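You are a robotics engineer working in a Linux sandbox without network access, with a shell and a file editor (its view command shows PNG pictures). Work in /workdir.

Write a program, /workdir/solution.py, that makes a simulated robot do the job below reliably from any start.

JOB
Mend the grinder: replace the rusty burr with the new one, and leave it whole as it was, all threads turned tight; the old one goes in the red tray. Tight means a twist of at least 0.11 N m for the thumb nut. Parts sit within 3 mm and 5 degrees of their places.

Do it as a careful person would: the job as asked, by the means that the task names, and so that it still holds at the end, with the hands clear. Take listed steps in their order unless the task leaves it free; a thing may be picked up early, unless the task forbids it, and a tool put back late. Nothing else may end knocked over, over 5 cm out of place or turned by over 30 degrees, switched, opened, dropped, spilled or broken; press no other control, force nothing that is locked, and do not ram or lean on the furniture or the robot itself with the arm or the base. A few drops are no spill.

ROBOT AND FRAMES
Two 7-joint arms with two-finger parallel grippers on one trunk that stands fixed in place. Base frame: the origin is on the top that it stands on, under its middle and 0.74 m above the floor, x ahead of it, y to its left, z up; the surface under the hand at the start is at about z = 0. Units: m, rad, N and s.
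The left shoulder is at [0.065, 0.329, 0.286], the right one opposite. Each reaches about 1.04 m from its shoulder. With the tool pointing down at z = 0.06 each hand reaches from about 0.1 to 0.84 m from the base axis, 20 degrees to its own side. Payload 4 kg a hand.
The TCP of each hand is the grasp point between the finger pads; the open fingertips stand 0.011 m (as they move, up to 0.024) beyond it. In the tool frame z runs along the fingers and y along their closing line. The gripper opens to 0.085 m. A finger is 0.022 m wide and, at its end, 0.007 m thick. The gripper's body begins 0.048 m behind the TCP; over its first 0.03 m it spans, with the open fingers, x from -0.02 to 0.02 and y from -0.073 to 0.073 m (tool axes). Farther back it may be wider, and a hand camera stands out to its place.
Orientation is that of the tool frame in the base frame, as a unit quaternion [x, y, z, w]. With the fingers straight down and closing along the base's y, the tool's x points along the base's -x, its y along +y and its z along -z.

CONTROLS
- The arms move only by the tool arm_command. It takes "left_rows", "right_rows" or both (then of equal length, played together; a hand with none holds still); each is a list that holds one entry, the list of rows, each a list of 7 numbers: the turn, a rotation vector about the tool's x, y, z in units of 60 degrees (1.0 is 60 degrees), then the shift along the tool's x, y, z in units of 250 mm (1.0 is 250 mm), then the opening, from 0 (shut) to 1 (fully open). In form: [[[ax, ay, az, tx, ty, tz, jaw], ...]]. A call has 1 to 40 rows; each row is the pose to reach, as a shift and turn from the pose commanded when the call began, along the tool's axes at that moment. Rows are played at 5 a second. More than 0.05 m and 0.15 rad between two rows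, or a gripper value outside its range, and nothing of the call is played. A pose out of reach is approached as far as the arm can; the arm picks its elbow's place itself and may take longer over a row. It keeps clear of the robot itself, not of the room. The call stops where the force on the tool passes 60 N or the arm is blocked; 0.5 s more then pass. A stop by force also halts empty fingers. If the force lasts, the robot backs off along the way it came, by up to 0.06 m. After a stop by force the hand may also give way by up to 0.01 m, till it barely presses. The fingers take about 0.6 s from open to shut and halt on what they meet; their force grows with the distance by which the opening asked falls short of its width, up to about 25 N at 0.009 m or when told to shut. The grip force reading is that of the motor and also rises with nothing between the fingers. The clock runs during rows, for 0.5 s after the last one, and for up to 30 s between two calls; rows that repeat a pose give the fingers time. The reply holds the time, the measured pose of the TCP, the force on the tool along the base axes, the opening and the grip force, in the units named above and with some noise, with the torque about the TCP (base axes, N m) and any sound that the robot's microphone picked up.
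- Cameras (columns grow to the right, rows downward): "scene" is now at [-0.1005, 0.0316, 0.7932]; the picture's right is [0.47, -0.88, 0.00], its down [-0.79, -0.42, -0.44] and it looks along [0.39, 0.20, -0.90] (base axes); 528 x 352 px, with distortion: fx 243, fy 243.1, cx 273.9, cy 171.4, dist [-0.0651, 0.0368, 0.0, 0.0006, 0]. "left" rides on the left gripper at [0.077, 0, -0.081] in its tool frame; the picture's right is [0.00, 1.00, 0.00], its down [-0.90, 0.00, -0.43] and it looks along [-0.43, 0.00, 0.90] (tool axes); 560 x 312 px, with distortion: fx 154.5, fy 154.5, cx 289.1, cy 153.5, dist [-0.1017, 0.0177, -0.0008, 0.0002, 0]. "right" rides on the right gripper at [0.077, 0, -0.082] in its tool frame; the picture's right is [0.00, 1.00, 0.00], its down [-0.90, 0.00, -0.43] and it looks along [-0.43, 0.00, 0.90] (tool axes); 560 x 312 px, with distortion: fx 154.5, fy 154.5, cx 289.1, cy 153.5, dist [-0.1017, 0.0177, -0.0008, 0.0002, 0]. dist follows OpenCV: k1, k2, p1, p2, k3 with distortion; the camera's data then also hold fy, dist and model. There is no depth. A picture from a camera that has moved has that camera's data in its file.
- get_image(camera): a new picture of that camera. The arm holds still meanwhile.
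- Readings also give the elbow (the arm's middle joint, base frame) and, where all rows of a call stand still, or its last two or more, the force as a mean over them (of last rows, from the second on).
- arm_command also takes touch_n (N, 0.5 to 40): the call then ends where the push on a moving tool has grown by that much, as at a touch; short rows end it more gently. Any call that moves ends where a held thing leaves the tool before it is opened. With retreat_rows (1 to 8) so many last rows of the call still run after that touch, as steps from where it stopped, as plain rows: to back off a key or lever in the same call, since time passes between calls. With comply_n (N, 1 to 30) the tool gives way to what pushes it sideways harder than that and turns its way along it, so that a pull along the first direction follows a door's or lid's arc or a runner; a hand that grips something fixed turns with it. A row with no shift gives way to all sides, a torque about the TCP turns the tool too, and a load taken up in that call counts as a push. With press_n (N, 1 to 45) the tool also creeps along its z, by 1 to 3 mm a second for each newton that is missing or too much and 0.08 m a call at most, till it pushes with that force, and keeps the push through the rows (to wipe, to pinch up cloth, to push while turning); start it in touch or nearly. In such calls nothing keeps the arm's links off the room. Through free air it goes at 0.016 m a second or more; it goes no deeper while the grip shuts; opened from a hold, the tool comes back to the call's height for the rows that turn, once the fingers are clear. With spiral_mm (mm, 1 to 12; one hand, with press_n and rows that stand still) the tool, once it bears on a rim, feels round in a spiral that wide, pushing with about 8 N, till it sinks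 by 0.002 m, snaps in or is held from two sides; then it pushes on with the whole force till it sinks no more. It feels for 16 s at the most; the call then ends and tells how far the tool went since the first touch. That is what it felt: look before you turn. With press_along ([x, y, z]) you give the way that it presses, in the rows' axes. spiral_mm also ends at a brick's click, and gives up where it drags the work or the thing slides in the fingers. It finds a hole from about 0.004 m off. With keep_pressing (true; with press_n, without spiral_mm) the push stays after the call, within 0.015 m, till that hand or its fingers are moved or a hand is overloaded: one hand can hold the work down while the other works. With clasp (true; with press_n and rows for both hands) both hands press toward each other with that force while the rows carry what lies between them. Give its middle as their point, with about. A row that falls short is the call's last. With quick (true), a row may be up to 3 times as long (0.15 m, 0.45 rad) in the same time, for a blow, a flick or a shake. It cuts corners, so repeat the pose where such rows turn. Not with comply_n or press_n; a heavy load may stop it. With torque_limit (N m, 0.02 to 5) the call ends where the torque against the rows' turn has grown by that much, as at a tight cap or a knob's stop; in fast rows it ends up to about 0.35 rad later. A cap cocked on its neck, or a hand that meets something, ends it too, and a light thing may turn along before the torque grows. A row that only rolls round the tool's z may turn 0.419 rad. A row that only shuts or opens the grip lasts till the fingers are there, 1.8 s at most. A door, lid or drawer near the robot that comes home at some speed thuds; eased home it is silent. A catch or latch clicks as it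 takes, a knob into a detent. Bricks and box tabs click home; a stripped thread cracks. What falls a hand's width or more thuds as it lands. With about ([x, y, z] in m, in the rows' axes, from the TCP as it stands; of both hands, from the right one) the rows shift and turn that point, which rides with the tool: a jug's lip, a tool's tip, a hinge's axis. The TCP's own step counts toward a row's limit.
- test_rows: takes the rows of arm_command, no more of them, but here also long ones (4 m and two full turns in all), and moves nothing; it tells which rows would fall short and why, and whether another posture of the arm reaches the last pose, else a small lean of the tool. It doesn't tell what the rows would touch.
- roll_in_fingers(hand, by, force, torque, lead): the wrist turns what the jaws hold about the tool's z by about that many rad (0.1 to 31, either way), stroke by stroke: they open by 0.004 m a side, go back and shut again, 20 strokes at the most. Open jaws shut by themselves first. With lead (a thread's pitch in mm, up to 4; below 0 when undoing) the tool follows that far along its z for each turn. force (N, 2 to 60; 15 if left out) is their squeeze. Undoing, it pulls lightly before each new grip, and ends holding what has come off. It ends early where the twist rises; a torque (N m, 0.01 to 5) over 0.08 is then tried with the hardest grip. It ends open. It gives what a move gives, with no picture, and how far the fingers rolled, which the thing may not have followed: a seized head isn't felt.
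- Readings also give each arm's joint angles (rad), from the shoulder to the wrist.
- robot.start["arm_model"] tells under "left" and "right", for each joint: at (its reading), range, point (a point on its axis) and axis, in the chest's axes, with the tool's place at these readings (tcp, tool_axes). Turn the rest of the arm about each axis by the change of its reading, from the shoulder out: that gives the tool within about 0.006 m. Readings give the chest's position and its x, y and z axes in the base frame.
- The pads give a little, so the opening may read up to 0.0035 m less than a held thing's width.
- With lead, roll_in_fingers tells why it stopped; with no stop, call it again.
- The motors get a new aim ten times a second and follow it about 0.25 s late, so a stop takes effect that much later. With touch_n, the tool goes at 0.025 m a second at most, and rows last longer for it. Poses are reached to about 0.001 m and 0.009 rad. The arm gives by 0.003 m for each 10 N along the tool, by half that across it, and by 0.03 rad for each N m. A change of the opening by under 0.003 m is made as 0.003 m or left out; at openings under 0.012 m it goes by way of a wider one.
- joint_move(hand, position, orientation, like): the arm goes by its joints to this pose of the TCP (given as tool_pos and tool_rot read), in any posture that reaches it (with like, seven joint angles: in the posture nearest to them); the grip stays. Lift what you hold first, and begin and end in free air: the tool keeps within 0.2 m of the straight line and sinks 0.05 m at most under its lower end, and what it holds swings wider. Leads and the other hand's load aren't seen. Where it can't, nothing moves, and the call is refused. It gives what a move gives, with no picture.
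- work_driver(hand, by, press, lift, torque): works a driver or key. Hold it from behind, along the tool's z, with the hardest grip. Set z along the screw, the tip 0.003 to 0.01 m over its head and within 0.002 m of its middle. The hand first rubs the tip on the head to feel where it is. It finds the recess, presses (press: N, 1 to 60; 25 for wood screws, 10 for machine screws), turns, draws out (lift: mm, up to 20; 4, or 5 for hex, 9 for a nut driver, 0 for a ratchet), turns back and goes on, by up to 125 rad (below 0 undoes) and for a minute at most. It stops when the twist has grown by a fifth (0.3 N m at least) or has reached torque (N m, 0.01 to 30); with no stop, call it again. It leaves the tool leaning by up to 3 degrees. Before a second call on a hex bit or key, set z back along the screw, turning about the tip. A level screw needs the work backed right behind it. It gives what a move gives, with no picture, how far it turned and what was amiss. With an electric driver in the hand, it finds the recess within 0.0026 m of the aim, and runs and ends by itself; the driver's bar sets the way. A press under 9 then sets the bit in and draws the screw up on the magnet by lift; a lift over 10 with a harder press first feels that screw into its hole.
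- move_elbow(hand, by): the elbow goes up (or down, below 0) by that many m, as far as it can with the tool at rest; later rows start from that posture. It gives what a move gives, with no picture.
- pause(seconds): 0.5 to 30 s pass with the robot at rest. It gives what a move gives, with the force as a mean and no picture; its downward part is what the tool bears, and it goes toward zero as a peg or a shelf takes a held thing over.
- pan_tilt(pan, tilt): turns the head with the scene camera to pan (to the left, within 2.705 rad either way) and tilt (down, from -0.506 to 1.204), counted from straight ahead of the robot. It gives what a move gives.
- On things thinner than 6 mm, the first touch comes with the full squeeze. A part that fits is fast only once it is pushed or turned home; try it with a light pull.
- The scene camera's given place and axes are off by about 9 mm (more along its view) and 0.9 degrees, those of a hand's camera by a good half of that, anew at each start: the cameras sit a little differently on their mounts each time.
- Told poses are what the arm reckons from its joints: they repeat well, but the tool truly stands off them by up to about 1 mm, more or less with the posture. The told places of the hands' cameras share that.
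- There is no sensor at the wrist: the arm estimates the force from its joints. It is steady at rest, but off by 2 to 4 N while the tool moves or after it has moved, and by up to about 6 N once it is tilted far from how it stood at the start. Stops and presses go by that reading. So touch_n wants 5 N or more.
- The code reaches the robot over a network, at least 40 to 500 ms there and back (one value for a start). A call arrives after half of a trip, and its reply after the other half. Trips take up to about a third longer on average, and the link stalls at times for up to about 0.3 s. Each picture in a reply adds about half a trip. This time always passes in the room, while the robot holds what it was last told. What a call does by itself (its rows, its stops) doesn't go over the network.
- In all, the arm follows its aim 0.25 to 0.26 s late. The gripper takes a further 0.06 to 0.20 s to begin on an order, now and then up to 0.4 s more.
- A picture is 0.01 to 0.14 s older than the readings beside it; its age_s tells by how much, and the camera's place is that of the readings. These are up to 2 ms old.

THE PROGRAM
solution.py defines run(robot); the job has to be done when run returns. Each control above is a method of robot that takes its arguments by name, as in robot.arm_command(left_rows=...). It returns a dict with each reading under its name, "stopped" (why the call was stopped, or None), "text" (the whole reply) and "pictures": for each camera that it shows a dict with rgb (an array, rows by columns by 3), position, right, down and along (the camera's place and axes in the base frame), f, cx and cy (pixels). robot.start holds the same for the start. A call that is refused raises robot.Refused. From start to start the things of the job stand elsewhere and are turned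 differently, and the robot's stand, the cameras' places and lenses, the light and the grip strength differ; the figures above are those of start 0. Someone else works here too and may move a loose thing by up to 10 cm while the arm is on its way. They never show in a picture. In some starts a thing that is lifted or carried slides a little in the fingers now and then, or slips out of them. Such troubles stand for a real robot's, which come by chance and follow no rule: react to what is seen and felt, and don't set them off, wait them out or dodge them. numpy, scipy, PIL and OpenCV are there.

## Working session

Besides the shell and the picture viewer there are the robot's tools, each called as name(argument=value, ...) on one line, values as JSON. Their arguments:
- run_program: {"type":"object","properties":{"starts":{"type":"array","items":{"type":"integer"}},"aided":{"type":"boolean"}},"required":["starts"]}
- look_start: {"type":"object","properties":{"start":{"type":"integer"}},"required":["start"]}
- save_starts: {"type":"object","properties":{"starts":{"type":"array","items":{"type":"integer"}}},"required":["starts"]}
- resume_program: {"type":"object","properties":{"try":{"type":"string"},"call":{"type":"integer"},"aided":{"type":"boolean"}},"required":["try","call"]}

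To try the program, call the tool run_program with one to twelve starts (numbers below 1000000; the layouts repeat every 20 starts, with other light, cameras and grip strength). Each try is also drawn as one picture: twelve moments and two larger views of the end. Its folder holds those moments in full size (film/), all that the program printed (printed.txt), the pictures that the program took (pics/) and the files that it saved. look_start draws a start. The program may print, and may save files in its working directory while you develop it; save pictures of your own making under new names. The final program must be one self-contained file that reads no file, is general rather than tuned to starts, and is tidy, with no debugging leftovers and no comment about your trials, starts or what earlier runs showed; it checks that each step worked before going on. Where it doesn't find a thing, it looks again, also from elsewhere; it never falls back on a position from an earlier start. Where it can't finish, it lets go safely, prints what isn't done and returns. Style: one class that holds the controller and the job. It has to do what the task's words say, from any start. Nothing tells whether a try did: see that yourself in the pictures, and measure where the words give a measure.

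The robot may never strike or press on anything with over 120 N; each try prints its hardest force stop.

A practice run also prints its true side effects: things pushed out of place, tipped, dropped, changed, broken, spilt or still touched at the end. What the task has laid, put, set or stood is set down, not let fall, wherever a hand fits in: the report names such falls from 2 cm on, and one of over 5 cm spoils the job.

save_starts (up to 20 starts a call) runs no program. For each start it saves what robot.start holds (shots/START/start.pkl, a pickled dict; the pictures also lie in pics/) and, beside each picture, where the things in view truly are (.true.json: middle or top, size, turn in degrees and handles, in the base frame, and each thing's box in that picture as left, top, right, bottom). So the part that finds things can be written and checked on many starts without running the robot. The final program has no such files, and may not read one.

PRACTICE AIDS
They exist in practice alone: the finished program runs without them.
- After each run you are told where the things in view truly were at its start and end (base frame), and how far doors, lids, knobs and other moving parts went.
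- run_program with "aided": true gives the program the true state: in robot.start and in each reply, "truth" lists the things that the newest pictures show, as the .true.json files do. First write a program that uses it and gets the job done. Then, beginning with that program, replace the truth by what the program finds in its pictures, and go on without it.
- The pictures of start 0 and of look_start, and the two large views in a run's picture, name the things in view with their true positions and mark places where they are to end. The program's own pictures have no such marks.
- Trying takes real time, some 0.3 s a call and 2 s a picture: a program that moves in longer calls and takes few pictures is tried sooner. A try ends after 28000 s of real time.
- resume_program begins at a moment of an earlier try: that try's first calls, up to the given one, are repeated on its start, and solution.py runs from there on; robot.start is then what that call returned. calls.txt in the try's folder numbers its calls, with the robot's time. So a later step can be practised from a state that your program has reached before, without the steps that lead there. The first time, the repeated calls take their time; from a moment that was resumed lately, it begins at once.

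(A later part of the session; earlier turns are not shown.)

```bash
cd /workdir && sed -n 381,760p main.py
```

```text
        """Marks what a convex body hides as unseen."""
        pixels = self.project(view, points).T[:, ::-1].astype(np.int32)
        if np.all(pixels != -9):
            cv2.fillConvexPoly(kinds, cv2.convexHull(pixels), UNSEEN)

    @staticmethod
    def laid(part, rest, points):
        """Where points of a part are when it rests with some pose, z and tilt."""
        turn, far = rotation([rest.tilt, 0, 0]), part.hull[:, 0] > part.middle
        if part.middle:
            heights = part.hull @ turn[2]
            turn = rotation([0, (heights[far].min() - heights[~far].min()) / (2 * part.middle), 0]) @ turn
        turn = rotation(rest.pose[2] * UP) @ turn
        return points @ turn.T + [*rest.pose[:2], rest.z - np.min(part.hull @ turn[2])]

    def ground(self, points):
        """The height of what a loose part would rest on at some places."""
        local = ((points - [*self.mill[:2], 0]) @ rotation(self.mill[2] * UP))[..., :2]
        in_tray = np.any([norm(points[..., :2] - pose[:2]) < 0.065 for pose in self.trays.values()], 0)
        return np.select([(norm(local) < 0.046) & (self.cover.pose is None),
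                          np.abs(local).max(-1) < 0.063, in_tray], [COVER_TOP, BOX_TOP, TRAY_FLOOR])

    def blobs(self, view, part, near, span):
        """Points of the table in front of which a patch like the part's first solid shows."""
        colours, piece = part.solids[0][:2]
        ticks = np.arange(-span, span, np.ptp(piece[:, 0]) / 10)
        grid = np.concatenate(np.meshgrid(near[0] + ticks, near[1] + ticks, 0.0), 2)
        layer = self.sample(view, np.isin(view.kinds, colours), grid)
        contrast = cv2.GaussianBlur(layer, (0, 0), 3.5) - cv2.GaussianBlur(layer, (0, 0), 8)
        peaks = (contrast == ndimage.maximum_filter(contrast, 7)) & (contrast > 0.06)
        rank = contrast[peaks] * (norm(grid[peaks][:, :2] - near[:2]) - 2 * span)
        return grid[peaks][np.argsort(rank)[:6]]

    def compare(self, view, part, centre, z, tilt, yaw, slack):
        """Draws a part with its first solid on the line of sight to a point, and slides it
        by some pixels to where edges and colours fit best. Gives that rest with its score."""
        rest = Record(pose=np.array([0.0, 0.0, yaw]), z=z, tilt=tilt, score=0.0)
        solids = part.upturned if part.upturned and tilt == math.pi else part.solids
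        own = self.laid(part, rest, solids[0][1].mean(0))
        rest.centre = view.eye + (centre - view.eye) * (own[2] - view.eye[2]) / (centre[2] - view.eye[2])
        rest.pose[:2] = (rest.centre - own)[:2]
        pieces = [(label, self.laid(part, rest, piece))
                  for label, solid in enumerate(solids, 1) for piece in solid[1:]]
        pieces.sort(key=lambda piece: -norm(piece[1].mean(0) - view.eye))
        outlines = [self.project(view, points).T[:, ::-1] for _, points in pieces]
        corner = np.vstack(outlines).min(0).astype(int) - 4
        size = np.vstack(outlines).max(0).astype(int) + 6 - corner
        if corner.min() < -12 or size.max() > 200:
            return rest
        drawing = np.zeros(3 * size[::-1], np.uint8)
        for (label, _), pixels in zip(pieces, outlines):
            cv2.fillConvexPoly(drawing, cv2.convexHull(np.int32(3 * (pixels - corner) + 1.5)), label)
        masks = [cv2.resize(np.float32(drawing == label + 1), size.tolist(), interpolation=cv2.INTER_AREA)
                 for label in range(len(solids))]

        def overlap(image, weights):
            used = np.abs(weights) > 1e-3
            rows, columns = np.clip(np.nonzero(used) + corner[::-1, None] + MARGIN - slack, 0,
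                                    np.subtract(image.shape, 2 * slack + 1)[:, None])
            windows = sliding_window_view(image, (2 * slack + 1,) * 2)[rows, columns]
            return np.tensordot(weights[used], windows, 1).real / (np.abs(weights).sum() + 0.1)

        edges = overlap(view.grain, np.conj(sum(self.slope(mask) ** 2 for mask in masks)))
        whole, shares = cv2.dilate(sum(masks), np.ones((2, 2))), []
        for (colours, *_), mask in zip(solids, masks):
            if colours:
                layer = view.layers[tuple(colours)]
                rim = np.maximum(cv2.dilate(mask, np.ones((5, 5))) - whole, 0)
                shares.append(overlap(layer, mask ** 2) - 0.5 * overlap(layer, rim))
        scores = np.sqrt(np.maximum(edges, 0) * np.exp(np.log(np.maximum(shares, 0.01)).mean(0)))
        best = np.unravel_index(scores.argmax(), scores.shape)
        nearby = self.project(view, rest.centre + 0.001 * np.eye(3, k=-1))
        step = 0.001 * np.linalg.lstsq(nearby[:, 1:] - nearby[:, :1], np.subtract(best, slack), rcond=None)[0]
        rest.pose[:2] += step
        rest.centre[:2] += step
        rest.score = scores[best]
        return rest

    @staticmethod
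    def slope(image):
        """An image's gradient, as complex numbers."""
        soft = cv2.GaussianBlur(image, (0, 0), 0.6)
        return (cv2.Sobel(soft, -1, 1, 0) + 1j * cv2.Sobel(soft, -1, 0, 1)) / 8

    def best_rest(self, view, part, seed, z, tilt):
        """Turns a part on a line of sight until it fits best."""
        slack = int(2 + 0.2 * np.ptp(part.solids[0][1][:, 0]) * view.picture["f"] / norm(seed - view.eye))
        yaws = np.arange(0, 360, 12) if tilt % math.pi or part is self.crank else [0]
        rest = max((self.compare(view, part, seed, z, tilt, yaw, slack) for yaw in np.radians(yaws)),
                   key=lambda rest: rest.score)
        yaws = rest.pose[2] + np.radians(np.arange(-9, 10, 3) if len(yaws) > 1 else [0])
        return max((self.compare(view, part, rest.centre, z, tilt, yaw, 3) for yaw in yaws),
                   key=lambda rest: rest.score)

    def identify(self, view, part, near, span):
        """The ways in which a part may lie near a place, the likeliest first."""
        view.kinds = self.without_robot(view)
        for other in self.parts:
            if other is not part and other.pose is not None and other.tilt is not None:
                self.paint_over(view, view.kinds, self.laid(other, other, other.hull))
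        slopes = self.slope(np.log(view.rgb + 15))
        grain = np.mean(slopes ** 2, 2) / (np.mean(np.abs(slopes) ** 2, 2) + 0.03 ** 2)
        view.grain = np.pad(grain, MARGIN)
        view.layers = {tuple(colours): np.pad(np.isin(view.kinds, colours), MARGIN).astype(np.float32)
                       for colours, *_ in part.solids}
        rests = []
        for seed in self.blobs(view, part, near, span):
            for z in (0.0, TRAY_FLOOR, BOX_TOP, COVER_TOP):
                point = seed + (view.eye - seed) * (z + 0.015) / view.eye[2]
                if z in self.ground(point + circle(part.middle, 0)[0]):
                    rests += [self.best_rest(view, part, seed, z, tilt) for tilt in np.radians(part.tilts)]
        for rest in rests:
            bare = rest.z == TRAY_FLOOR or self.on_map(self.free, rest.centre[None])[0] > 0
            rest.score *= (1.0 if bare else 0.8) * (0.93 if rest.tilt else 1.0)
            if part is self.nut and not rest.tilt:
                middle, face = (self.sample(view, view.rgb[..., 1], self.placed(
                    circle(radius, 0.019), rest.pose, rest.z)[0]) for radius in (0.0015, 0.0065))
                rest.tilt = math.pi if middle.mean() < 0.72 * np.median(face) else 0.0
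        return sorted(rests, key=lambda rest: -rest.score)

    def draw_map(self):
        """Distances from each cell of the table to what isn't bare top, the leaflet and the walls."""
        cells = np.stack(np.indices(MAP_SHAPE), -1) * MAP_CELL + MAP_CORNER
        points = np.dstack([cells, np.zeros(MAP_SHAPE)])
        bare, ground, pale = np.zeros((3, *MAP_SHAPE), bool)
        for view in self.views:
            kinds = self.without_robot(view)
            for layer, wanted in ((bare, [TABLE]), (ground, [TABLE, BLUE]), (pale, [PALE])):
                seen = self.sample(view, np.isin(kinds, wanted), points) > 0.6
                layer |= ndimage.binary_opening(seen, np.ones((3, 3)))
        patches = ndimage.label(ground)[0]
        table = np.argwhere(patches == np.bincount(patches[ground]).argmax())
        hull = cv2.convexHull(table[:, ::-1].astype(np.int32))
        inside = cv2.fillConvexPoly(np.zeros(MAP_SHAPE, np.uint8), hull, 1) > 0
        mast = (cells[..., 0] < 0.1) & (np.abs(cells[..., 1]) < 0.09)
        solid = ndimage.binary_opening(pale & ~ground & ~mast, np.ones((5, 5)))
        leaflet = ndimage.binary_opening(solid & inside, np.ones((5, 5)))
        self.free, self.to_leaflet, self.to_wall = (
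            MAP_CELL * ndimage.distance_transform_edt(np.pad(layer[1:-1, 1:-1], 1))
            for layer in (bare & inside, ~leaflet, ~(solid & ~inside)))

    @staticmethod
    def on_map(layer, points):
        cells = np.moveaxis((points[..., :2] - MAP_CORNER) / MAP_CELL, -1, 0)
        return ndimage.map_coordinates(layer, cells, order=1)

    # ---------------------------------------------------------------- planning

    def read_arm(self, hand):
        model = self.reading["arm_model"][hand]
        chest = np.array(self.reading["chest axes"])
        points = np.array([*model["point"], model["tcp"]]) @ chest + self.reading["chest position"]
        axes = np.array(model["axis"]) @ chest
        return Record(at=model["at"], limits=np.array(model["range"]).T, points=points,
                      axes=axes / norm(axes)[:, None], tool=(np.array(model["tool_axes"]) @ chest).T,
                      shoulder=points[1], side=np.sign(axes[0, 2]),
                      lengths=norm(np.diff(points[1::2], axis=0)))

    @staticmethod
    def chain(arm, angles):
        """The joints' points (the TCP last), their axes and the tool's axes at these angles."""
        points, axes, tool = arm.points.copy(), arm.axes.copy(), arm.tool
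        for k, turn in reversed(list(enumerate(rotation(axes * (angles - arm.at)[:, None])))):
            points[k + 1:] = points[k] + (points[k + 1:] - points[k]) @ turn.T
            axes[k + 1:], tool = axes[k + 1:] @ turn.T, turn @ tool
        return points, axes, tool

    def posture(self, stance):
        """Joint angles, elbow and wrist at a stance, with the elbow straight up."""
        arm, axes = self.arms[self.hand], tool_axes(stance)
        upper, fore, hand = arm.lengths
        wrist = stance[..., :3] - hand * axes[..., 2]
        span = wrist - arm.shoulder
        swing = np.arctan2(span[..., 1], span[..., 0])
        bend = np.arccos(np.clip((dot(span, span) - upper ** 2 - fore ** 2) / (2 * upper * fore), -1, 1))
        tilt = (np.arctan2(norm(span[..., :2]), span[..., 2])
                - np.arctan2(fore * np.sin(bend), upper + fore * np.cos(bend)))
        upper_way, fore_way = (np.sin(a)[..., None] * heading(swing) + np.cos(a)[..., None] * UP
                               for a in (tilt, tilt + bend))
        hinge, wrist_hinge = heading(swing + math.pi / 2), np.cross(fore_way, axes[..., 2])
        twist = np.arctan2(dot(np.cross(wrist_hinge, hinge), fore_way), dot(hinge, wrist_hinge))
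        roll = np.arctan2(dot(np.cross(wrist_hinge, axes[..., 1]), axes[..., 2]),
                          -dot(wrist_hinge, axes[..., 1]))
        angles = [arm.side * swing, tilt, 0 * tilt, bend, arm.side * twist,
                  np.arccos(np.clip(dot(fore_way, axes[..., 2]), -1, 1)), arm.side * roll]
        return np.stack(angles, -1), arm.shoulder + upper * upper_way, wrist

    def poised(self, path, sway=0.9):
        """How many stances of a path the arm will pass with its elbow up and off the walls.

        Along rows the arm moves its joints as little as it can, which lets the elbow wander.
        """
        arm, angles = self.arms[self.hand], self.joints
        upright, elbows, _ = self.posture(path)
        room = np.minimum(self.on_map(self.to_wall, elbows) - 0.015,
                          min(self.on_map(self.to_wall, self.chain(arm, angles)[0][3:4])[0] - 0.002, 0.13))
        for k, stance in enumerate(path):
            for _ in range(2):
                points, axes, tool = self.chain(arm, angles)
                slopes = np.hstack([np.cross(axes, points[7] - points[:7]), axes]).T
                turn = Rotation.from_matrix(tool_axes(stance) @ tool.T).as_rotvec()
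                angles = angles + np.linalg.pinv(slopes, 1e-3) @ np.r_[stance[:3] - points[7], turn]
            if (np.abs(angles - upright[k])[[0, 2]].max() > sway
                    or np.any(np.clip(angles, *arm.limits + [[0.04], [-0.04]]) != angles)
                    or self.on_map(self.to_wall, points[3:4])[0] < room[k] or points[3, 2] < 0.34):
                return k
        return len(path)

    @staticmethod
    def middle(part):
        return part.pose[:2] + part.middle * heading(part.pose[2])[:2]

    def posts(self, part=None, place=(math.inf, math.inf)):
        """Upright cylinders (x, y, radius, height) round what stands about, less a part
        and the grinder or the tray that is at a place."""
        posts = MAST + [(*arm.shoulder[:2], 0.065, 0.4) for arm in self.arms.values()] + self.blocked
        posts += [(*pose[:2], 0.085, 0.03) for pose in self.trays.values()
                  if norm(pose[:2] - place[:2]) > 0.06]
        posts += [(*self.middle(other), other.radius, other.z + 0.045) for other in self.parts
                  if other.pose is not None and not (part and other.name == part.name)]
        if norm(self.mill[:2] - place[:2]) < 0.012:
            return posts
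        mill = [(0, 0, 0.066, BOX_TOP), (0, 0, 0.015, 0.167)]
        mill += [(x, y, 0.026, BOX_TOP) for x in (-0.044, 0.044) for y in (-0.044, 0.044)]
        if self.hopper.pose is None:
            mill += [(0, 0, 0.046, COVER_TOP)]
        if self.crank.pose is None:
            mill += [(0.05, 0, 0.018, 0.148), (0.084, 0, 0.016, 0.17)]
        turn = rotation(self.mill[2] * UP)[:2, :2]
        return posts + [(*(self.mill[:2] + turn @ post[:2]), *post[2:]) for post in mill]

    def crowding(self, stance, posts):
        """Grows from zero as the hand or the forearm comes near something."""
        _, elbow, wrist = self.posture(stance)
        balls = stance[..., None, :3] + HAND_BALLS[:, :3] @ np.swapaxes(tool_axes(stance), -1, -2)
        balls = np.concatenate([balls, np.stack([elbow, (elbow + wrist) / 2], -2)], -2)
        z = balls[..., 2]
        gaps = [self.on_map(self.to_wall, balls),
                np.hypot(self.on_map(self.to_leaflet, balls) + 0.2 * z, np.maximum(z - 0.27, 0))]
        for x, y, radius, top in posts:
            beside, over = norm(balls[..., :2] - (x, y)) - radius, z - top
            gaps.append(np.hypot(np.maximum(beside, 0), np.maximum(over, 0))
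                        + np.minimum(np.maximum(beside, over), 0))
        gaps = np.min(gaps, 0) - np.r_[HAND_BALLS[:, 3], 0.05, 0.05]
        return np.sum(np.maximum(1 - gaps / 0.04, 0) ** 2 + np.minimum(gaps / 0.015, 0) ** 2, -1)

    def strain(self, stance):
        """Grows from zero as the arm comes near a limit."""
        angles, _, wrist = self.posture(stance)
        span = wrist - self.arms[self.hand].shoulder
        excess = [(norm(span) - 0.69) / 0.015, (0.29 - norm(span)) / 0.015,
                  (0.16 - norm(span[..., :2])) / 0.04, (np.abs(angles[..., 4]) - 1.5) / 0.5,
                  (angles[..., 5] - 1.7) / 0.15, (0.45 - angles[..., 5]) / 0.2,
                  (np.abs(angles[..., 6]) - 2.4) / 0.4]
        return np.sum(np.maximum(excess, 0) ** 2, 0)

    def burden(self, stance, posts):
        return self.strain(stance) + self.crowding(stance, posts)

    def reluctance(self, stance):
        """Favours the middle of the wrist's range, little turning and grips that haven't failed."""
        roll = stance[..., 3] - self.easy_yaw(stance)
        change = 0.0 if self.here is None else roll - (self.here[3] - self.easy_yaw(self.here))
        failed = sum(np.exp(-norm((stance - miss) / [0.03, 0.03, 0.03, 0.6, 0.3]) ** 2) for miss in self.misses)
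        return 0.03 * roll ** 2 + 0.06 * change ** 2 + 4 * failed

    @staticmethod
    def stance(where, z, yaw, lean=0.0, ahead=0.0, aside=0.0):
        point = np.asarray(where)[..., :2] + (
            ahead * heading(yaw) + aside * heading(yaw + math.pi / 2))[..., :2]
        return np.stack(np.broadcast_arrays(point[..., 0], point[..., 1], z, yaw, lean), -1)

    def gripping(self, part, where, z, yaw):
        """The stance that holds a part with its foot at a place."""
        ahead = part.ahead + (part.off if part is self.held else 0.0)
        return self.stance(where, z + part.hold, yaw, part.lean, ahead, part.aside)

    def viewing(self, part, where, z, yaw):
        """The stance near that grip that has the camera about straight over the place."""
        return self.stance(where, z + part.hold, yaw, part.lean, 0.055 if part.lean else 0.077)

    def easy_yaw(self, where):
        """The heading at which the last joint stands in the middle of its range."""
        span = np.asarray(where)[..., :2] - self.arms[self.hand].shoulder[:2]
        return np.arctan2(span[..., 1], span[..., 0]) + math.pi

    def effort(self, part, where, z, yaw, posts):
        """How awkward it is to see and to grip a part at a place with some heading."""
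        grip = self.gripping(part, where, z, yaw)
        close = self.viewing(part, where, OVER_MILL if z > 0.03 else OVER_TABLE, yaw)
        stances = [grip, self.viewing(part, where, OVER_MILL, yaw), self.gripping(part, where, OVER_MILL, yaw)]
        return (sum(self.burden(stance, posts) for stance in stances)
                + np.minimum(self.burden(close, posts), 2) + self.reluctance(grip))

    def clearance(self, part, yaw):
        """The height from which to see a loose part and to come down on it."""
        low, high = (self.crowding(np.array([self.viewing(part, self.middle(part), over, yaw),
                                             self.gripping(part, part.pose, over, yaw)]),
                                   self.posts(part, part.pose)).max() for over in (OVER_TABLE, OVER_MILL))
        return OVER_TABLE if part.z < 0.03 and low < high + 1 else OVER_MILL

    def best_yaw(self, part, pose, z):
        """The best heading for a grip, and its effort. The crank is gripped along its arm."""
        easy = self.easy_yaw(pose)
        if part is self.crank:
            turns = np.array([part.turn] if part is self.held else [0.0, math.pi])
            yaws = easy + wrap(pose[2] + turns - easy)
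        else:
            yaws = easy + np.linspace(-2.6, 2.6, 27)
        efforts = self.effort(part, pose, z, yaws, self.posts(part, pose))
        return yaws[efforts.argmin()], efforts.min()

    def choose_hand(self):
        """The hand that gets at everything best and has room from the walls and the leaflet."""
        efforts = {}
        for self.hand, arm in self.arms.items():
            places = [(part, self.mill, part.seat) for part in self.parts]
            places += [(self.rusty, self.trays[RED], 0.0), (self.new, self.trays[BLUE], 0.0)]
            elbow = self.posture(self.gripping(self.nut, self.mill, self.nut.seat, 0.0))[1]
            room = np.r_[self.on_map(self.to_wall, elbow[None]),
                         self.on_map(self.to_leaflet, arm.shoulder[None] + 0.15 * heading(0.0))]
            efforts[self.hand] = (sum(self.best_yaw(*place)[1] for place in places)
                                  + np.maximum(0.3 - room, 0) @ [20, 50])
        return min(efforts, key=efforts.get)

    def free_spot(self, part):
        """A bare place between the hand and the grinder to lay a part, and the heading to do it with."""
        cells = np.argwhere(self.free[::2, ::2] > part.radius + 0.025)
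        spots = cells * 2 * MAP_CELL + MAP_CORNER
        posts = self.posts(part, self.mill) + [(*self.mill[:2], 0.095, 0.17)]
        for x, y, radius, _ in posts:
            spots = spots[norm(spots - (x, y)) > radius + part.radius + 0.02]
        if not len(spots):
            raise RuntimeError(f"there is no room for the {part.name}")
        yaws = self.easy_yaw(spots)[:, None] + np.linspace(-2.0, 2.0, 11)
        feet = spots[:, None] - part.middle * heading(yaws - part.turn)[..., :2]
        ways = np.linspace(spots, self.mill[:2], 12)[:-3]
        drawbacks = (2 * norm(spots - self.mill[:2]) + norm(spots - self.here[:2])
                     + self.strain(self.stance(spots, OVER_MILL + 0.05, self.easy_yaw(spots)))
                     + 10 * np.maximum(0.12 - spots[:, 0], 0)
                     + 20 * np.maximum(norm(spots - self.shoulder[:2]) - 0.62, 0)
                     + 10 * np.maximum(part.radius + 0.06 - self.on_map(self.free, spots), 0)
                     + 10 * np.maximum(0.14 - self.on_map(self.to_leaflet, ways).min(0), 0))
        efforts = self.effort(part, feet, 0.0, yaws, posts) + drawbacks[:, None]
        best = np.unravel_index(efforts.argmin(), efforts.shape)
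        return np.r_[feet[best], yaws[best] - part.turn], yaws[best]

    def pinches(self, part):
        """The grips within reach that shut along the axis of a fallen part's tilt, each with the
        stance in front of it and the lean with which to set the part down."""
        posts, easy = self.posts(part, part.pose), self.easy_yaw(part.pose)
        is_round = part is not self.crank and part.tilt in (0.0, math.pi)
        tip = np.clip(abs(part.tilt) - math.radians(part.settle), 0, math.radians(80))
        for yaw, (x, z, width, least, most), slant, sense in itertools.product(
                part.pose[2] + np.radians(range(0, 360, 20) if is_round else [0]),
                part.pinches, np.radians([-25, 0, 12, 25, 35, 45]), (-1, 1)):
            rest = Record(pose=np.r_[part.pose[:2], yaw], z=part.z, tilt=part.tilt)
            lean = sense * slant
            if lean < LEANS[0] or not least <= math.degrees(abs(abs(part.tilt) - slant)) <= most:
                continue
            yaw = easy + wrap(yaw - sense * math.copysign(math.pi / 2, part.tilt) - easy)
            grip = np.r_[self.laid(part, rest, np.array([x, 0, z])), yaw, lean]
            forward = np.r_[tool_axes(grip)[:, 2], 0, 0]
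            depth = (grip[2] - part.z - 0.001 - 0.011 * abs(math.sin(lean))) / math.cos(lean)
            grip += (min(depth, 0.009) - FINGERTIP) * forward
            before = grip - 0.04 * forward
            tipped = LEANS[0] <= lean - sense * tip <= LEANS[1]
            stances = np.array([grip, before, at_height(before, OVER_MILL + 0.03)])
            effort = (self.burden(stances, posts).sum() + self.reluctance(grip)
                      + 2 * abs(slant - tip / 2) + 7 * (not tipped))
            if self.strain(stances).max() < 6 and effort < 4 * AWKWARD:
                yield Record(effort=effort, before=before, grip=grip, width=width,
                             lean=lean - tipped * sense * tip, points=self.laid(part, rest, part.hull))

    def stroke_range(self):
        """The least and the greatest heading between which the hand can turn on the nut."""
        yaws = self.easy_yaw(self.mill) + np.linspace(-2.0, 2.0, 41)
        stances = self.gripping(self.nut, self.mill, self.nut.seat, yaws)
        crowding = self.crowding(stances, self.posts(self.nut, self.mill))
        runs = ndimage.label(crowding <= crowding.min() + 0.6)[0]
```

```bash
cd /workdir && sed -n 761,1140p main.py
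```

```text
        return yaws[runs == np.bincount(runs[runs > 0]).argmax()][[0, -1]]

    # ------------------------------------------------------------------ moving

    @staticmethod
    def tool_pose(hand, reading):
        return (np.array(reading[f"{hand}_tool_pos"], float),
                Rotation.from_quat(reading[f"{hand}_tool_rot"]).as_matrix())

    @property
    def gap(self):
        return self.reading[f"{self.hand}_finger_gap"]

    @property
    def joints(self):
        return np.array(self.reading[f"{self.hand}_joint angles"])

    def holds(self, part):
        return abs(self.gap - part.width) < min(part.play, 0.6 * part.width)

    def take_stock(self, reading, goal=None, yaw=None):
        """Notes where the hand is. Its turn counts as commanded unless it fell short of the goal."""
        self.reading = reading
        tcp, self.axes = self.tool_pose(self.hand, reading)
        arrived = (goal is not None and not reading["stopped"] and "out of reach" not in reading["text"]
                   and norm(tcp - goal[:3]) < 0.008 and np.abs(self.axes - tool_axes(goal)).max() < 0.04)
        if arrived:
            self.here, self.axes = np.r_[tcp, goal[3:]], tool_axes(goal)
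        else:
            yaw = self.here[3] if yaw is None else yaw
            yaw += wrap(math.atan2(-self.axes[0, 1], self.axes[1, 1]) - yaw)
            self.here = np.r_[tcp, yaw, math.atan2(self.axes[2, 0], -self.axes[2, 2])]
        if self.held and self.gap < 0.4 * self.held.width:
            lost, self.held = self.held, None
            raise LookupError(f"the {lost.name} has left the fingers")
        return arrived

    def play(self, turns, shifts, goal, **options):
        rows = [[*map(float, turn / math.radians(60)), *map(float, shift / 0.25), self.opening / JAW_SPAN]
                for turn, shift in zip(turns, shifts)]
        reading = self.robot.arm_command(**{f"{self.hand}_rows": [rows]}, **options)
        return self.take_stock(reading, goal, (self.here[3] + goal[3]) / 2)

    def steps(self, stances, step=0.04):
        """Straight lines from here through some stances, cut into rows."""
        path = [self.here]
        for stance in stances:
            change = stance - path[-1]
            count = math.ceil(max(norm(change[:3]) / step, norm(change[3:]) / 0.135))
            path += list(np.linspace(path[-1], stance, count + 1)[1:])
        return np.array(path[1:] or path)

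    def move(self, *stances, step=0.04, **options):
        """Goes straight from stance to stance; tells whether it got to the last."""
        path = self.steps(stances, step)
        while len(path):
            count = max(np.cumprod(np.abs(path[:40, 3] - self.here[3]) < 2.8).sum(), 1)
            rows, path = path[:count], path[count:]
            turns = Rotation.from_matrix(self.axes.T @ tool_axes(rows)).as_rotvec()
            if not self.play(turns, (rows[:, :3] - self.here[:3]) @ self.axes, rows[-1], **options):
                return False
        return True

    def twist(self, yaw, pitch=0.0, **options):
        """Rolls the upright hand toward a heading, as far as the elbow lets it; tells the angle.

        At the end it makes up for the pitch of a thread.
        """
        start = self.here
        path = np.linspace(start, np.r_[start[:3], yaw, 0.0], int(abs(yaw - start[3]) / ROLL_STEP) + 2)[1:]
        yaws = path[:max(self.poised(path, sway=1.5), 1), 3]
        climb = UP * pitch * (yaws[-1] - start[3]) / math.tau
        shifts = np.zeros((len(yaws) + 1, 3))
        shifts[-1] = climb @ self.axes
        turns = (start[3] - np.r_[yaws, yaws[-1]])[:, None] * UP
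        self.play(turns, shifts, np.r_[start[:3] + climb, yaws[-1], 0.0], **options)
        return self.here[3] - start[3]

    def set_jaws(self, opening):
        self.opening, self.held = opening, None
        self.play([np.zeros(3)], [np.zeros(3)], self.here)

    def joint_move(self, hand, tcp, axes, like):
        try:
            self.reading = self.robot.joint_move(
                hand=hand, position=tcp.tolist(), like=np.asarray(like, float).tolist(),
                orientation=Rotation.from_matrix(axes).as_quat().tolist())
        except self.robot.Refused:
            return False
        return not self.reading["stopped"]

    def take_up(self, hand):
        """Makes a hand the working one."""
        self.hand = hand
        tcp = self.tool_pose(hand, self.reading)[0]
        self.take_stock(self.reading, yaw=float(self.easy_yaw(tcp)))

    def stow(self, hand):
        """Stands an arm upright, and leans it back if the other has to work close to it."""
        arm = self.arms[hand]
        close = min(norm(pose[:2] - arm.shoulder[:2]) for pose in (self.mill, *self.trays.values())) < 0.38
        for tilt in (0.0, -0.45) if close else (0.0,):
            angles = np.r_[0, tilt, 0, 0.7, 0, 1.2, self.reading[f"{hand}_joint angles"][6]]
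            points, _, axes = self.chain(arm, angles)
            if (tilt and self.on_map(self.to_wall, points[3:4])[0] < 0.08
                    or not self.joint_move(hand, points[7], axes, angles)):
                break
        if self.tool_pose(hand, self.reading)[0][2] < 0.6:
            working = self.hand
            self.take_up(hand)
            self.move(np.r_[0.3, arm.shoulder[1], 0.6, self.here[3], 0.0])
            self.take_up(working)

    def change_hands(self):
        """Stows the working arm and brings the other back to where it stood at the start."""
        hand, start = OTHER[self.hand], self.robot.start
        self.move(at_height(self.here, max(self.here[2], OVER_LEAFLET)))
        self.stow(self.hand)
        self.joint_move(hand, *self.tool_pose(hand, start), start[f"{hand}_joint angles"])
        self.take_up(hand)

    def aloft(self, stances, track, leeway, extra=0.0):
        """Lifts stances so that the hand and its load clear all along a track, as far as the arm reaches."""
        hold = self.held.hold if self.held else 0.025
        foot = OVER_MILL if self.on_map(self.to_leaflet, track).min() > leeway else OVER_LEAFLET
        span = self.posture(stances)[2] - self.arms[self.hand].shoulder
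        ceiling = stances[:, 2] - span[:, 2] + np.sqrt(np.maximum(0.705 ** 2 - norm(span[:, :2]) ** 2, 0))
        heights = np.maximum(stances[:, 2], np.clip(ceiling, OVER_MILL + hold, foot + hold + extra))
        return np.column_stack([stances[:, :2], heights, stances[:, 3:]])

    def swing_to(self, goal):
        """Goes by the joints, over everything, into the elbow-up posture above a stance."""
        track = [self.chain(self.arms[self.hand], angles)[0][7]
                 for angles in np.linspace(self.joints, self.posture(goal)[0], 12)]
        start, high = self.aloft(np.array([self.here, goal]), np.array(track), 0.12, 0.04)
        if self.here[2] < start[2] - 0.005:
            self.move(start)
        done = self.joint_move(self.hand, high[:3], tool_axes(high), self.posture(high)[0])
        return self.take_stock(self.reading, high, high[3] if done else None)

    def route(self, goal):
        """Stances that lead up, round the robot's mast and shoulder with little lean, and down to a goal."""
        change = goal - self.here
        if norm(change[:2]) < 0.005 and norm(change[3:]) < 0.05:
            return [goal]
        count = math.ceil(max(norm(change[:2]) / 0.033, norm(change[3:]) / 0.13, 1))
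        path = np.linspace(self.here, goal, count + 1)
        for centre in (np.zeros(2), self.arms[self.hand].shoulder[:2]):
            away = path[:, :2] - centre
            push = np.maximum(0.22 / norm(away) - 1, 0) * np.sin(np.linspace(0, math.pi, count + 1))
            path[:, :2] += away * (push * min(norm(change[:2]) / 0.2, 1))[:, None]
        path[:, 4] = np.minimum(path[:, 4], 0.55)
        return [*self.aloft(np.vstack([self.here, path, goal]), path, 0.06), goal]

    def reach(self, goal):
        """Goes to a stance over everything in between, by rows or else by the joints, if it can."""
        swung = False
        for attempt in range(4):
            path = self.steps(self.route(goal))
            sway = 1.5 if attempt or self.held else 0.9
            if (swung or attempt > 1 or self.poised(path, sway) == len(path)) and self.move(*path):
                return True
            swung = self.swing_to(goal) or self.swing_to((self.here + goal) / 2) and self.swing_to(goal)
        return False

    def travel(self, goal):
        if not self.reach(goal):
            raise RuntimeError(f"the {self.hand} hand can't get to {np.round(goal[:3], 2)}")

    def line_up(self, stance):
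        """Comes down to a stance and trims away the sideways error."""
        self.move(stance)
        for _ in range(2):
            if norm(self.here[:2] - stance[:2]) > 0.0004:
                self.move(stance)

    def lower(self, stance):
        """Goes down gently until it gets there or touches; tells how far above it stays."""
        if not self.move(stance, touch_n=6) and self.here[2] > stance[2] + 0.007:
            self.move(stance, touch_n=7)
        return self.here[2] - stance[2]

    def land(self, stance):
        """Lowers the held part until it bears on something; tells how far above a stance that is."""
        for beyond in (0.004, 0.012):
            if self.lower(stance - rise(beyond)) > 0.0015:
                return self.here[2] - stance[2]
        return -math.inf

    def feel_for_hole(self, radius=3):
        """Presses down lightly and feels round until the held part sinks."""
        self.play(np.zeros((2, 3)), np.zeros((2, 3)), self.here, press_n=8, spiral_mm=radius,
                  press_along=(-UP @ self.axes).tolist())
        self.take_stock(self.reading)

    # ----------------------------------------------------------------- finding

    def other_views(self):
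        """Pictures from further places, for what the first ones don't show."""
        for pan in (0.0, 0.7, -0.7):
            self.robot.pan_tilt(pan=pan, tilt=1.05)
            yield self.look("scene")
        for hand, arm in self.arms.items():
            self.take_up(hand)
            start = self.here.copy()
            for x, y in ((0.25, 0.9), (0.45, 0.6), (0.25, 0.4)):
                where = np.array([x, y * arm.shoulder[1]])
                self.move(self.here + rise(max(0.4 - self.here[2], 0)),
                          self.stance(where, 0.4, self.here[3], 0.4))
                yield self.look()
            self.move(start)

    def survey(self):
        """Finds the grinder and both trays, and maps the table."""
        wanted = {"grinder": MILL_MARKS, RED: TRAY_MARKS[RED], BLUE: TRAY_MARKS[BLUE]}
        best = {key: (None, 0.55) for key in wanted}
        first = [self.develop(*item) for item in self.robot.start["pictures"].items()]
        further = self.other_views()
        while first or any(pose is None for pose, _ in best.values()):
            view = first.pop() if first else next(further, None)
            if view is None:
                raise RuntimeError("the grinder or one of the trays is nowhere to be seen")
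            self.views.append(view)
            for key, marks in wanted.items():
                found = self.search(view, marks, (0.4, 0.0, 0.0), span=0.75, step=0.004)
                best[key] = max(best[key], found, key=lambda item: item[1])
        self.mill = best.pop("grinder")[0]
        self.trays = {colour: pose for colour, (pose, _) in best.items()}
        self.draw_map()

    def find_square(self, view, marks, near, span=0.15):
        """The pose of the grinder's box or a tray's rim in a view from above, or None."""
        pose, score = self.search(view, marks, near, span=span, turns=np.radians(np.arange(-45, 45, 3)))
        return pose if score > 0.55 else None

    def locate_mill(self, part):
        """Measures the grinder from straight above; gives the heading for a part's grip and the view."""
        for attempt in range(5):
            yaw = self.best_yaw(part, self.mill, part.seat)[0]
            self.travel(self.viewing(part, self.mill, OVER_MILL + 0.04 * max(attempt - 1, 0), yaw))
            view = self.look()
            pose = self.find_square(view, BOX_MARKS, self.mill, 0.15 + 0.03 * attempt)
            if pose is None:
                continue
            pose, _, quality = self.measure(view, [BOX_OUTLINE], pose)
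            moved, self.mill = norm(pose[:2] - self.mill[:2]), pose
            if moved < 0.012 and quality > 0.4:
                return (yaw if part is not self.crank else self.best_yaw(part, pose, part.seat)[0]), view
        raise RuntimeError("the grinder can't be made out")

    def calibration_stances(self):
        """Views of the grinder from three headings and with a lean, as far apart as there is room."""
        yaws = self.easy_yaw(self.mill) + np.linspace(-2.3, 2.3, 24)
        upright = self.stance(self.mill, 0.215, yaws, 0.0, 0.077)
        costs = self.burden(upright, self.posts(self.nut, self.mill))
        ways = np.exp(1j * yaws)
        total = sum(np.ix_(costs, costs, costs)) + np.abs(sum(np.ix_(ways, ways, ways))) ** 2
        low, middle, high = sorted(np.unravel_index(total.argmin(), total.shape))
        leaning = self.stance(self.mill, 0.225, self.best_yaw(self.ring, self.mill, self.ring.seat)[0],
                              self.ring.lean, 0.035)
        return [upright[high], upright[middle], upright[low], leaning, upright[middle] + rise(0.07)]

    def calibrate(self):
        """Learns how the hand's camera truly sits, and how the grinder and its crank stand."""
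        self.swing_to(self.viewing(self.nut, self.mill, OVER_LEAFLET, self.best_yaw(
            self.nut, self.mill, self.nut.seat)[0]))
        for _ in range(3):
            view = self.look()
            pose, score = self.search(view, MILL_MARKS, self.mill, span=0.2, step=0.002)
            if score > 0.55:
                self.mill = pose
            views, poses = [view], []
            for stance in self.calibration_stances():
                self.travel(stance)
                view = self.look()
                pose = self.find_square(view, BOX_MARKS, self.mill)
                if pose is None or norm(pose[:2] - self.mill[:2]) > 0.025:
                    break
                views.append(view)
                poses.append(self.measure(view, [BOX_OUTLINE], pose)[0])
                self.mill[2] = poses[-1][2]
            else:
                mount, pose, misfit = self.solve_mount(views[1:], poses)
                if misfit < 0.5:
                    break
        else:
            raise RuntimeError("the grinder can't be measured")
        self.mounts[self.hand] = mount
        for view in self.views + views:
            self.remount(view, self.mounts[view.camera])
        ways = [pose + [0, 0, k * math.pi / 2] for k in range(4)]
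        self.mill = max(ways, key=lambda way: sum(
            self.share(view, self.crank.marks[2], way, self.crank.seat) for view in views))
        self.views += views
        self.draw_map()

    def find_part(self, view, part, near, z, span=0.15):
        """The pose of a part that stands upright at some height, or None."""
        turns = np.radians(np.arange(-180, 180, 3)) if part is self.crank else (0.0,)
        pose, score = self.search(view, part.marks, near, z, span, turns=turns)
        if score < 0.6:
            return None
        pose, _, quality = self.measure(view, part.outlines, pose, z)
        return pose if quality > 0.4 else None

    def locate_part(self, part):
        """Measures a part that stands loose from straight above; gives the heading for its grip, or None."""
        for _ in range(4):
            yaw, effort = self.best_yaw(part, part.pose, part.z)
            if effort > AWKWARD:
                break
            self.travel(self.viewing(part, self.middle(part), self.clearance(part, yaw), yaw))
            pose = self.find_part(self.look(), part, part.pose, part.z)
            if pose is None:
                break
            moved, part.pose = norm(pose[:2] - part.pose[:2]), pose
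            best = self.best_yaw(part, pose, part.z)[0] if part is self.crank else yaw
            if moved < 0.012 and abs(best - yaw) < 0.3:
                return best
        return None

    def look_down(self, where, height):
        """A view of a place from about that height, or None if the hand can't get over it."""
        yaws = self.easy_yaw(where) + np.linspace(-2.2, 2.2, 23)
        stances = np.concatenate([self.stance(where, z, yaws, lean, 0.065 + lean * (0.025 + 0.87 * z))
                                  for z in (height, max(height, OVER_MILL + 0.025)) for lean in (0.0, 0.5)])
        costs = (self.burden(stances, self.posts()) + self.reluctance(stances)
                 + 8 * (stances[:, 2] - height) + stances[:, 4])
        return self.look() if costs.min() < AWKWARD and self.reach(stances[costs.argmin()]) else None

    def hints(self, part):
        """Rests that a lost part seems to have from over its last place and from round about,
        the doubtful ones last."""
        last, doubtful = self.middle(part), []
        for spot in [last, *(last + circle(0.2, 0, 6)[0][:, :2]), None]:
            if spot is None:
                self.robot.pan_tilt(pan=math.atan2(last[1], last[0] + 0.1), tilt=1.1)
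            view = self.look("scene") if spot is None else self.look_down(spot, 0.26)
            rests = self.identify(view, part, last if spot is None else spot, 0.3) if view else []
            yield from (rest for rest in rests if rest.score > LIKELY)
            doubtful += [rest for rest in rests if 0.35 < rest.score <= LIKELY]
        yield from sorted(doubtful, key=lambda rest: -rest.score)[:20]

    def hunt(self, part):
        """Finds out where and how a lost part lies. What shows at one place from far and near counts most."""
        places, found = [], []
        for hint in self.hints(part):
            if any(norm(hint.centre - place) < 0.03 for place in places):
                continue
            places.append(hint.centre)
            view = self.look_down(self.laid(part, hint, np.array([part.middle, 0, 0.015])), hint.z + 0.11)
            for rest in self.identify(view, part, hint.centre, 0.06 + part.radius) if view else [hint]:
                if view and norm(rest.centre - hint.centre) < 0.015:
                    rest.score += 0.4 * (hint.score - 0.35)
                else:
                    rest.score *= 0.9
                found += [rest] * int(rest.score > 0.4)
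            if any(rest.score > LIKELY for rest in found):
                break
        if not found and norm(part.pose[:2] - self.mill[:2]) > 0.08:
            raise RuntimeError(f"the {part.name} is nowhere to be seen")
        best = max(found, default=None, key=lambda rest: rest.score - 0.05 * sum(
            norm(rest.centre - miss[:3]) < 0.07 for miss in self.misses))
        if best is None or norm(best.pose[:2] - self.mill[:2]) < 0.008 and part is not self.crank:
            best = Record(pose=None, z=part.seat, tilt=0.0)
        part.pose, part.z, part.tilt = best.pose, best.z, best.tilt

    def locate_tray(self, colour, part):
        """Measures a tray from above; gives the heading at which to work in it, and the view."""
        for attempt in range(4):
            near = self.trays[colour]
            yaw = self.best_yaw(part, near, 0.0)[0]
            self.travel(self.viewing(part, near, OVER_MILL + 0.03 * attempt, yaw))
            view = self.look()
            pose, score = self.search(view, TRAY_MARKS[colour], near, span=0.2, step=0.002)
            if score > 0.55:
                self.trays[colour] = pose
                if norm(pose[:2] - near[:2]) < 0.03:
                    return yaw, view
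        raise RuntimeError("a tray can't be made out")
```

```bash
cd /workdir && sed -n 1141,1600p main.py
```

```text
    def shows_on_mill(self, view, part):
        """Whether a part is seen in its place on the spindle."""
        if part is self.crank:
            return self.share(view, part.marks[1], self.mill, part.seat) > 0.5
        if part is self.new:
            return self.share(view, self.rusty.marks[1], self.mill, part.seat) < 0.3
        return self.share(view, part.marks[0], self.mill, part.seat) > 0.5

    # ---------------------------------------------------------------- handling

    def seize(self, part, before, grip):
        """Comes down gently to a grip and shuts the fingers; tells whether they have the part."""
        if self.lower(before) < 0.002 and self.lower(grip) < 0.003:
            if self.reading["stopped"]:
                self.move(self.here + rise(0.002))
            part.off = (self.here[:3] - grip[:3]) @ heading(grip[3])
            self.set_jaws(0.0)
            if self.holds(part):
                self.held = part
                return True
            self.set_jaws(part.opening)
        self.misses.append(grip)
        return False

    def take_upright(self, part):
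        """Grips a part that is on the spindle or stands loose; tells whether that worked."""
        self.opening = part.opening
        if part.pose is None:
            yaw, pose, over = self.locate_mill(part)[0], self.mill, OVER_MILL
            if part is self.nut and self.nut_top is None:
                self.nut_top = self.feel_nut(yaw)
        else:
            yaw, pose = self.locate_part(part), part.pose
            if yaw is None:
                return False
            over = self.clearance(part, yaw)
        grip = self.gripping(part, pose, part.z, yaw)
        if over + part.hold > self.here[2] + 0.01:
            self.move(at_height(self.here, over + part.hold))
        self.move(at_height(grip, over + part.hold))
        if not self.seize(part, grip + rise(0.015), grip):
            self.move(at_height(self.here, over + part.hold))
            return False
        if part is self.crank:
            part.turn = math.pi * round(abs(wrap(yaw - pose[2])) / math.pi)
        return True

    def set_right(self, part):
        """Picks up a fallen part and lays it on a bare spot, tipped toward upright if there is room.
        Tells whether the fingers got it."""
        pinch = min(self.pinches(part), key=lambda pinch: pinch.effort, default=None)
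        if pinch is None:
            raise RuntimeError(f"the {part.name} lies out of reach")
        before, grip = pinch.before, pinch.grip
        points = (pinch.points - grip[:3]) @ tool_axes(grip) @ tool_axes(np.r_[0, 0, 0, 0, pinch.lean]).T
        ahead, aside, _ = -(points.min(0) + points.max(0)) / 2
        load = Record(name=part.name, radius=part.radius + 0.01, hold=-points[:, 2].min(), ahead=ahead,
                      aside=aside, lean=pinch.lean, middle=0.0, turn=0.0, opening=pinch.width + 0.02,
                      width=pinch.width + 0.002, play=0.008)
        self.opening = load.opening
        self.travel(at_height(before, OVER_MILL + 0.03))
        seized = self.seize(load, before, grip)
        self.move(self.here + before - grip if self.here[2] < before[2] else self.here,
                  at_height(before, OVER_MILL + 0.03), step=0.02)
        if seized:
            spot, yaw = self.free_spot(load)
            self.travel(self.gripping(load, spot, OVER_TABLE, yaw))
            if not self.set_down(load, spot, 0.0, yaw):
                self.lay_aside(load)
            part.pose = load.pose - np.r_[part.middle * heading(load.pose[2])[:2], 0]
        return seized

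    def fetch_across(self, part):
        """Has the other hand bring back a part that the working one can't find or get at."""
        self.change_hands()
        try:
            for _ in range(4):
                self.hunt(part)
                if part.pose is None or self.set_right(part):
                    break
        except LookupError:
            self.recover(part)
        self.change_hands()

    def grasp(self, part):
        """Finds a part wherever it is, stands it up if it has toppled, and grips it."""
        helps = 2
        for _ in range(10):
            try:
                lost = part.tilt is None
                if lost:
                    self.hunt(part)
                if not part.tilt and self.take_upright(part):
                    return
                if lost and part.pose is not None:
                    self.set_right(part)
            except RuntimeError:
                if part.pose is None or self.held or not helps:
                    raise
                helps -= 1
                self.fetch_across(part)
            if part.pose is not None:
                part.tilt = None
        raise RuntimeError(f"the {part.name} can't be gripped")

    def let_go(self, part, over):
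        self.set_jaws(part.opening)
        self.move(at_height(self.here, over + part.hold))

    def pull_off(self, part):
        """Draws the held part straight up off the spindle."""
        clear = min(self.here[2] + SPINDLE_TOP + 0.004 - part.seat, OVER_MILL + part.hold)
        if not self.move(at_height(self.here, clear), step=0.008):
            raise RuntimeError(f"the {part.name} doesn't come off the spindle")

    def set_down(self, part, pose, z, yaw):
        """Stands the held part at a place below; tells whether it met the ground there."""
        rest = self.gripping(part, pose, z, yaw)
        self.move(rest + rise(max(self.here[2] - rest[2], OVER_TABLE)), rest + rise(0.04))
        if self.land(rest - rise(0.004)) > 0.02:
            self.move(rest + rise(OVER_TABLE))
            return False
        part.pose, part.z = np.array(pose), z
        self.let_go(part, OVER_TABLE)
        return True

    def is_bare(self, view, part, pose):
        """Whether the table shows at a place, as far as the hand and its load let it be seen."""
        kinds = self.without_robot(view)
        foot = self.here[:3] - self.gripping(part, np.zeros(2), 0.0, self.here[3])[:3]
        for z in (-0.015, 0.015, 0.045):
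            rim = self.placed(circle(part.radius + 0.004, z, x=part.middle), [*foot[:2], pose[2]], foot[2])
            self.paint_over(view, kinds, rim[0])
        points = np.concatenate([self.placed(circle(k * (part.radius + 0.008), 0.0, x=part.middle), pose)[0]
                                 for k in (0.3, 0.7, 1.0)])
        return self.sample(view, ~np.isin(kinds, [TABLE, UNSEEN]), points).mean() < 0.08

    def lay_aside(self, part):
        """Stands the held part on a bare piece of the table."""
        for attempt in range(4):
            spot, yaw = self.free_spot(part)
            self.travel(self.viewing(part, spot, OVER_MILL - 0.06, yaw))
            if (attempt or self.is_bare(self.look(), part, spot)) and self.set_down(part, spot, 0.0, yaw):
                return
            self.blocked.append((*spot[:2], 0.03, 0.04))
        raise RuntimeError(f"there is no room for the {part.name}")

    def scrap(self, part):
        """Stands the held part in the middle of the red tray; tells whether it is seen in there."""
        for _ in range(3):
            yaw, view = self.locate_tray(RED, part)
            rim = self.find_square(view, RIM_MARKS, self.trays[RED], 0.02)
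            if self.set_down(part, self.trays[RED] if rim is None else rim, TRAY_FLOOR, yaw):
                self.move(self.viewing(part, part.pose, OVER_TABLE + 0.03, yaw))
                view = self.look()
                if (self.share(view, (circle(0.011, 0.015), [WOOD]), part.pose) > 0.3
                        and self.share(view, (circle(0.032, 0.004), [TABLE]), part.pose) < 0.2):
                    return True
                part.tilt = None
                return False
        raise RuntimeError(f"the {part.name} can't be set down in the red tray")

    def put_on(self, part, seat):
        """Slides the held part down the spindle; tells whether its foot came to bear at that height."""
        yaw = self.locate_mill(part)[0]
        self.move(self.gripping(part, self.mill, OVER_MILL, yaw))
        if part is self.nut:
            self.twist(self.stroke_range()[1])
            yaw = self.here[3]
        home = self.gripping(part, self.mill, seat, yaw)
        self.line_up(self.gripping(part, self.mill, SPINDLE_TOP + 0.017, yaw))
        slack = 0.0025 if part is self.nut else 0.005
        height = self.land(home)
        if part in (self.ring, self.hopper):
            for nudge in [*circle(0.0012, 0, 5)[0], *circle(0.0025, 0, 8)[0]]:
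                if height > slack:
                    self.move(self.here + rise(0.004))
                    self.line_up(at_height(home + np.r_[nudge, 0, 0], self.here[2]))
                    height = self.land(home + np.r_[nudge, 0, 0])
        else:
            for _ in range(3):
                if height > slack:
                    self.feel_for_hole()
                    height = self.land(at_height(self.here, home[2]))
        return -math.inf < height <= slack

    def build_in(self, part):
        """Puts the held part in its place on the spindle and lets go of it there."""
        if not self.put_on(part, part.seat):
            self.move(at_height(self.here, OVER_MILL + part.hold), step=0.008)
            self.lay_aside(part)
            return False
        part.pose, part.z = None, part.seat
        self.let_go(part, OVER_MILL)
        return self.shows_on_mill(self.locate_mill(part)[1], part)

    def nut_is_free(self):
        """Tries the held nut with a light pull, and lets it back if it is on its thread."""
        start, force = self.here.copy(), self.reading[f"{self.hand}_ft_force"][2]
        for pull in (0.0025, 0.005):
            self.move(start + rise(pull))
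            if (start[2] + pull - self.here[2] > 0.0012
                    or force - self.reading[f"{self.hand}_ft_force"][2] > 4):
                self.move(self.here - rise(0.0025))
                return False
        return True

    def feel_nut(self, yaw):
        """The height at which the shut fingers touch the top of the nut."""
        above = self.gripping(self.nut, self.mill, OVER_MILL, yaw)
        self.set_jaws(0.0)
        self.move(above)
        self.lower(above - rise(0.04))
        top = self.here[2]
        self.move(above)
        self.set_jaws(self.nut.opening)
        return top

    def wind_back(self, yaw):
        """Lets go of the nut on its thread and rolls round it to a heading."""
        self.set_jaws(self.nut.opening)
        grip = self.gripping(self.nut, self.mill, self.nut.z, self.stroke_range().mean())
        path = self.steps([grip])
        if self.poised(path, sway=1.5) < len(path) or abs(self.joints[2]) > 1.4:
            self.swing_to(grip)
            self.move(at_height(grip, OVER_MILL + self.nut.hold))
            self.lower(grip)
        self.twist(yaw)
        if norm(self.here[:3] - grip[:3]) > 0.0008:
            self.move(np.r_[grip[:3], self.here[3:]])

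    def stroke(self, yaw, **options):
        """Grips the nut and turns it toward a heading; tells the angle."""
        if not self.held:
            self.set_jaws(0.0)
            if not self.holds(self.nut):
                raise LookupError("the thumb nut isn't between the fingers")
            self.held = self.nut
        start = self.here[:2]
        angle = self.twist(yaw, PITCH, **options)
        self.mill[:2] = (start + self.here[:2]) / 2
        self.nut.z = max(self.nut.z + PITCH * angle / math.tau, self.nut.seat)
        return abs(angle)

    def unscrew(self):
        """Turns the held nut stroke by stroke until it comes off."""
        (low, high), turned = self.stroke_range(), 0.0
        while turned < MOST_TURNS * math.tau:
            turned += max(self.stroke(high), 1.0)
            if self.nut.z > self.nut.seat + 2 * PITCH and self.nut_is_free():
                return
            self.wind_back(low)
        raise RuntimeError("the thumb nut doesn't come off")

    def screw_on(self, nut):
        """Starts the held nut on its thread and turns it tight; tells whether it is right down."""
        for _ in range(3):
            if self.put_on(nut, nut.seat + 0.0065):
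                nut.z = self.here[2] - nut.hold
                self.stroke(self.stroke_range()[0], torque_limit=TIGHT)
                if not self.nut_is_free():
                    break
            self.move(at_height(self.here, OVER_MILL + nut.hold))
        else:
            self.lay_aside(nut)
            return False
        (low, high), turned, nut.pose = self.stroke_range(), 0.0, None
        while turned < MOST_TURNS * math.tau:
            self.wind_back(high)
            turned += max(self.stroke(low, torque_limit=TIGHT), 1.0)
            if self.reading["stopped"] and self.tighten():
                self.let_go(nut, OVER_MILL)
                return self.feel_nut(self.locate_mill(nut)[0]) < self.nut_top + 0.0025
        raise RuntimeError("the thumb nut doesn't get tight")

    def tighten(self):
        """Tries the nut with the full twist, twice over; tells whether it stood."""
        self.wind_back(self.stroke_range().mean() + 0.3)
        for _ in range(2):
            self.take_stock(self.robot.roll_in_fingers(
                hand=self.hand, by=1.2, force=25, torque=TIGHT, lead=1000 * PITCH))
            if "rose to the torque" not in self.reading["text"]:
                return False
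        return True

    def shift(self, part, deliver):
        """Takes a part from where it is and hands it to a step; goes after it if it slips."""
        self.misses = []
        for _ in range(8):
            try:
                self.grasp(part)
                if part is self.nut and part.pose is None:
                    self.unscrew()
                if part.pose is None:
                    self.pull_off(part)
                if deliver(part) is not False:
                    return
            except LookupError as loss:
                print(f"{loss}; looking for it")
                self.recover(part)
        raise RuntimeError(f"the {part.name} can't be brought to its place")

    def recover(self, part):
        """Notes where a part was lost, unless it is seen to have dropped back onto the spindle."""
        fell = np.r_[self.here[:2], self.here[3] - part.turn]
        self.let_go(part, max(OVER_MILL, self.here[2] - part.hold))
        part.pose, part.tilt = fell, None
        if norm(fell[:2] - self.mill[:2]) < 0.08:
            view = self.locate_mill(part)[1]
            if part is not self.rusty and self.shows_on_mill(view, part):
                part.pose, part.z, part.tilt = None, part.seat + 4 * PITCH * (part is self.nut), 0.0

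    # ----------------------------------------------------------------- the job

    def prepare(self):
        self.survey()
        self.take_up(self.choose_hand())
        self.shoulder = self.arms[self.hand].shoulder
        self.stow(OTHER[self.hand])
        self.calibrate()

    def fetch_new_burr(self):
        self.locate_tray(BLUE, self.new)
        self.new.pose, self.new.z = self.trays[BLUE].copy(), TRAY_FLOOR
        self.shift(self.new, self.build_in)

    def withdraw(self):
        """Sets down what the hand still holds, and lifts the hand clear."""
        for set_down in (self.lay_aside, lambda part: self.land(at_height(self.here, part.hold))):
            with contextlib.suppress(RuntimeError, LookupError, self.robot.Refused):
                if self.held:
                    set_down(self.held)
        if self.here is not None:
            self.set_jaws(min(self.gap + 0.012, JAW_SPAN))
            self.move(at_height(self.here, max(self.here[2], OVER_LEAFLET)))

    def run(self):
        outer = [self.nut, self.crank, self.cover, self.hopper, self.ring]
        steps = [("find the things", self.prepare, ())]
        steps += [(f"take off the {part.name}", self.shift, (part, self.lay_aside)) for part in outer]
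        steps += [("put the rusty burr in the red tray", self.shift, (self.rusty, self.scrap)),
                  ("put in the new burr", self.fetch_new_burr, ())]
        steps += [(f"put back the {part.name}", self.shift, (part, self.build_in)) for part in outer[:0:-1]]
        steps += [("screw the thumb nut tight", self.shift, (self.nut, self.screw_on))]
        try:
            while steps:
                steps[0][1](*steps[0][2])
                steps.pop(0)
            print("The grinder is mended.")
        except Exception as trouble:
            print(f"Stopped: {trouble}. Not done: {'; '.join(step[0] for step in steps)}.")
        self.withdraw()


def run(robot):
    GrinderMender(robot).run()
```

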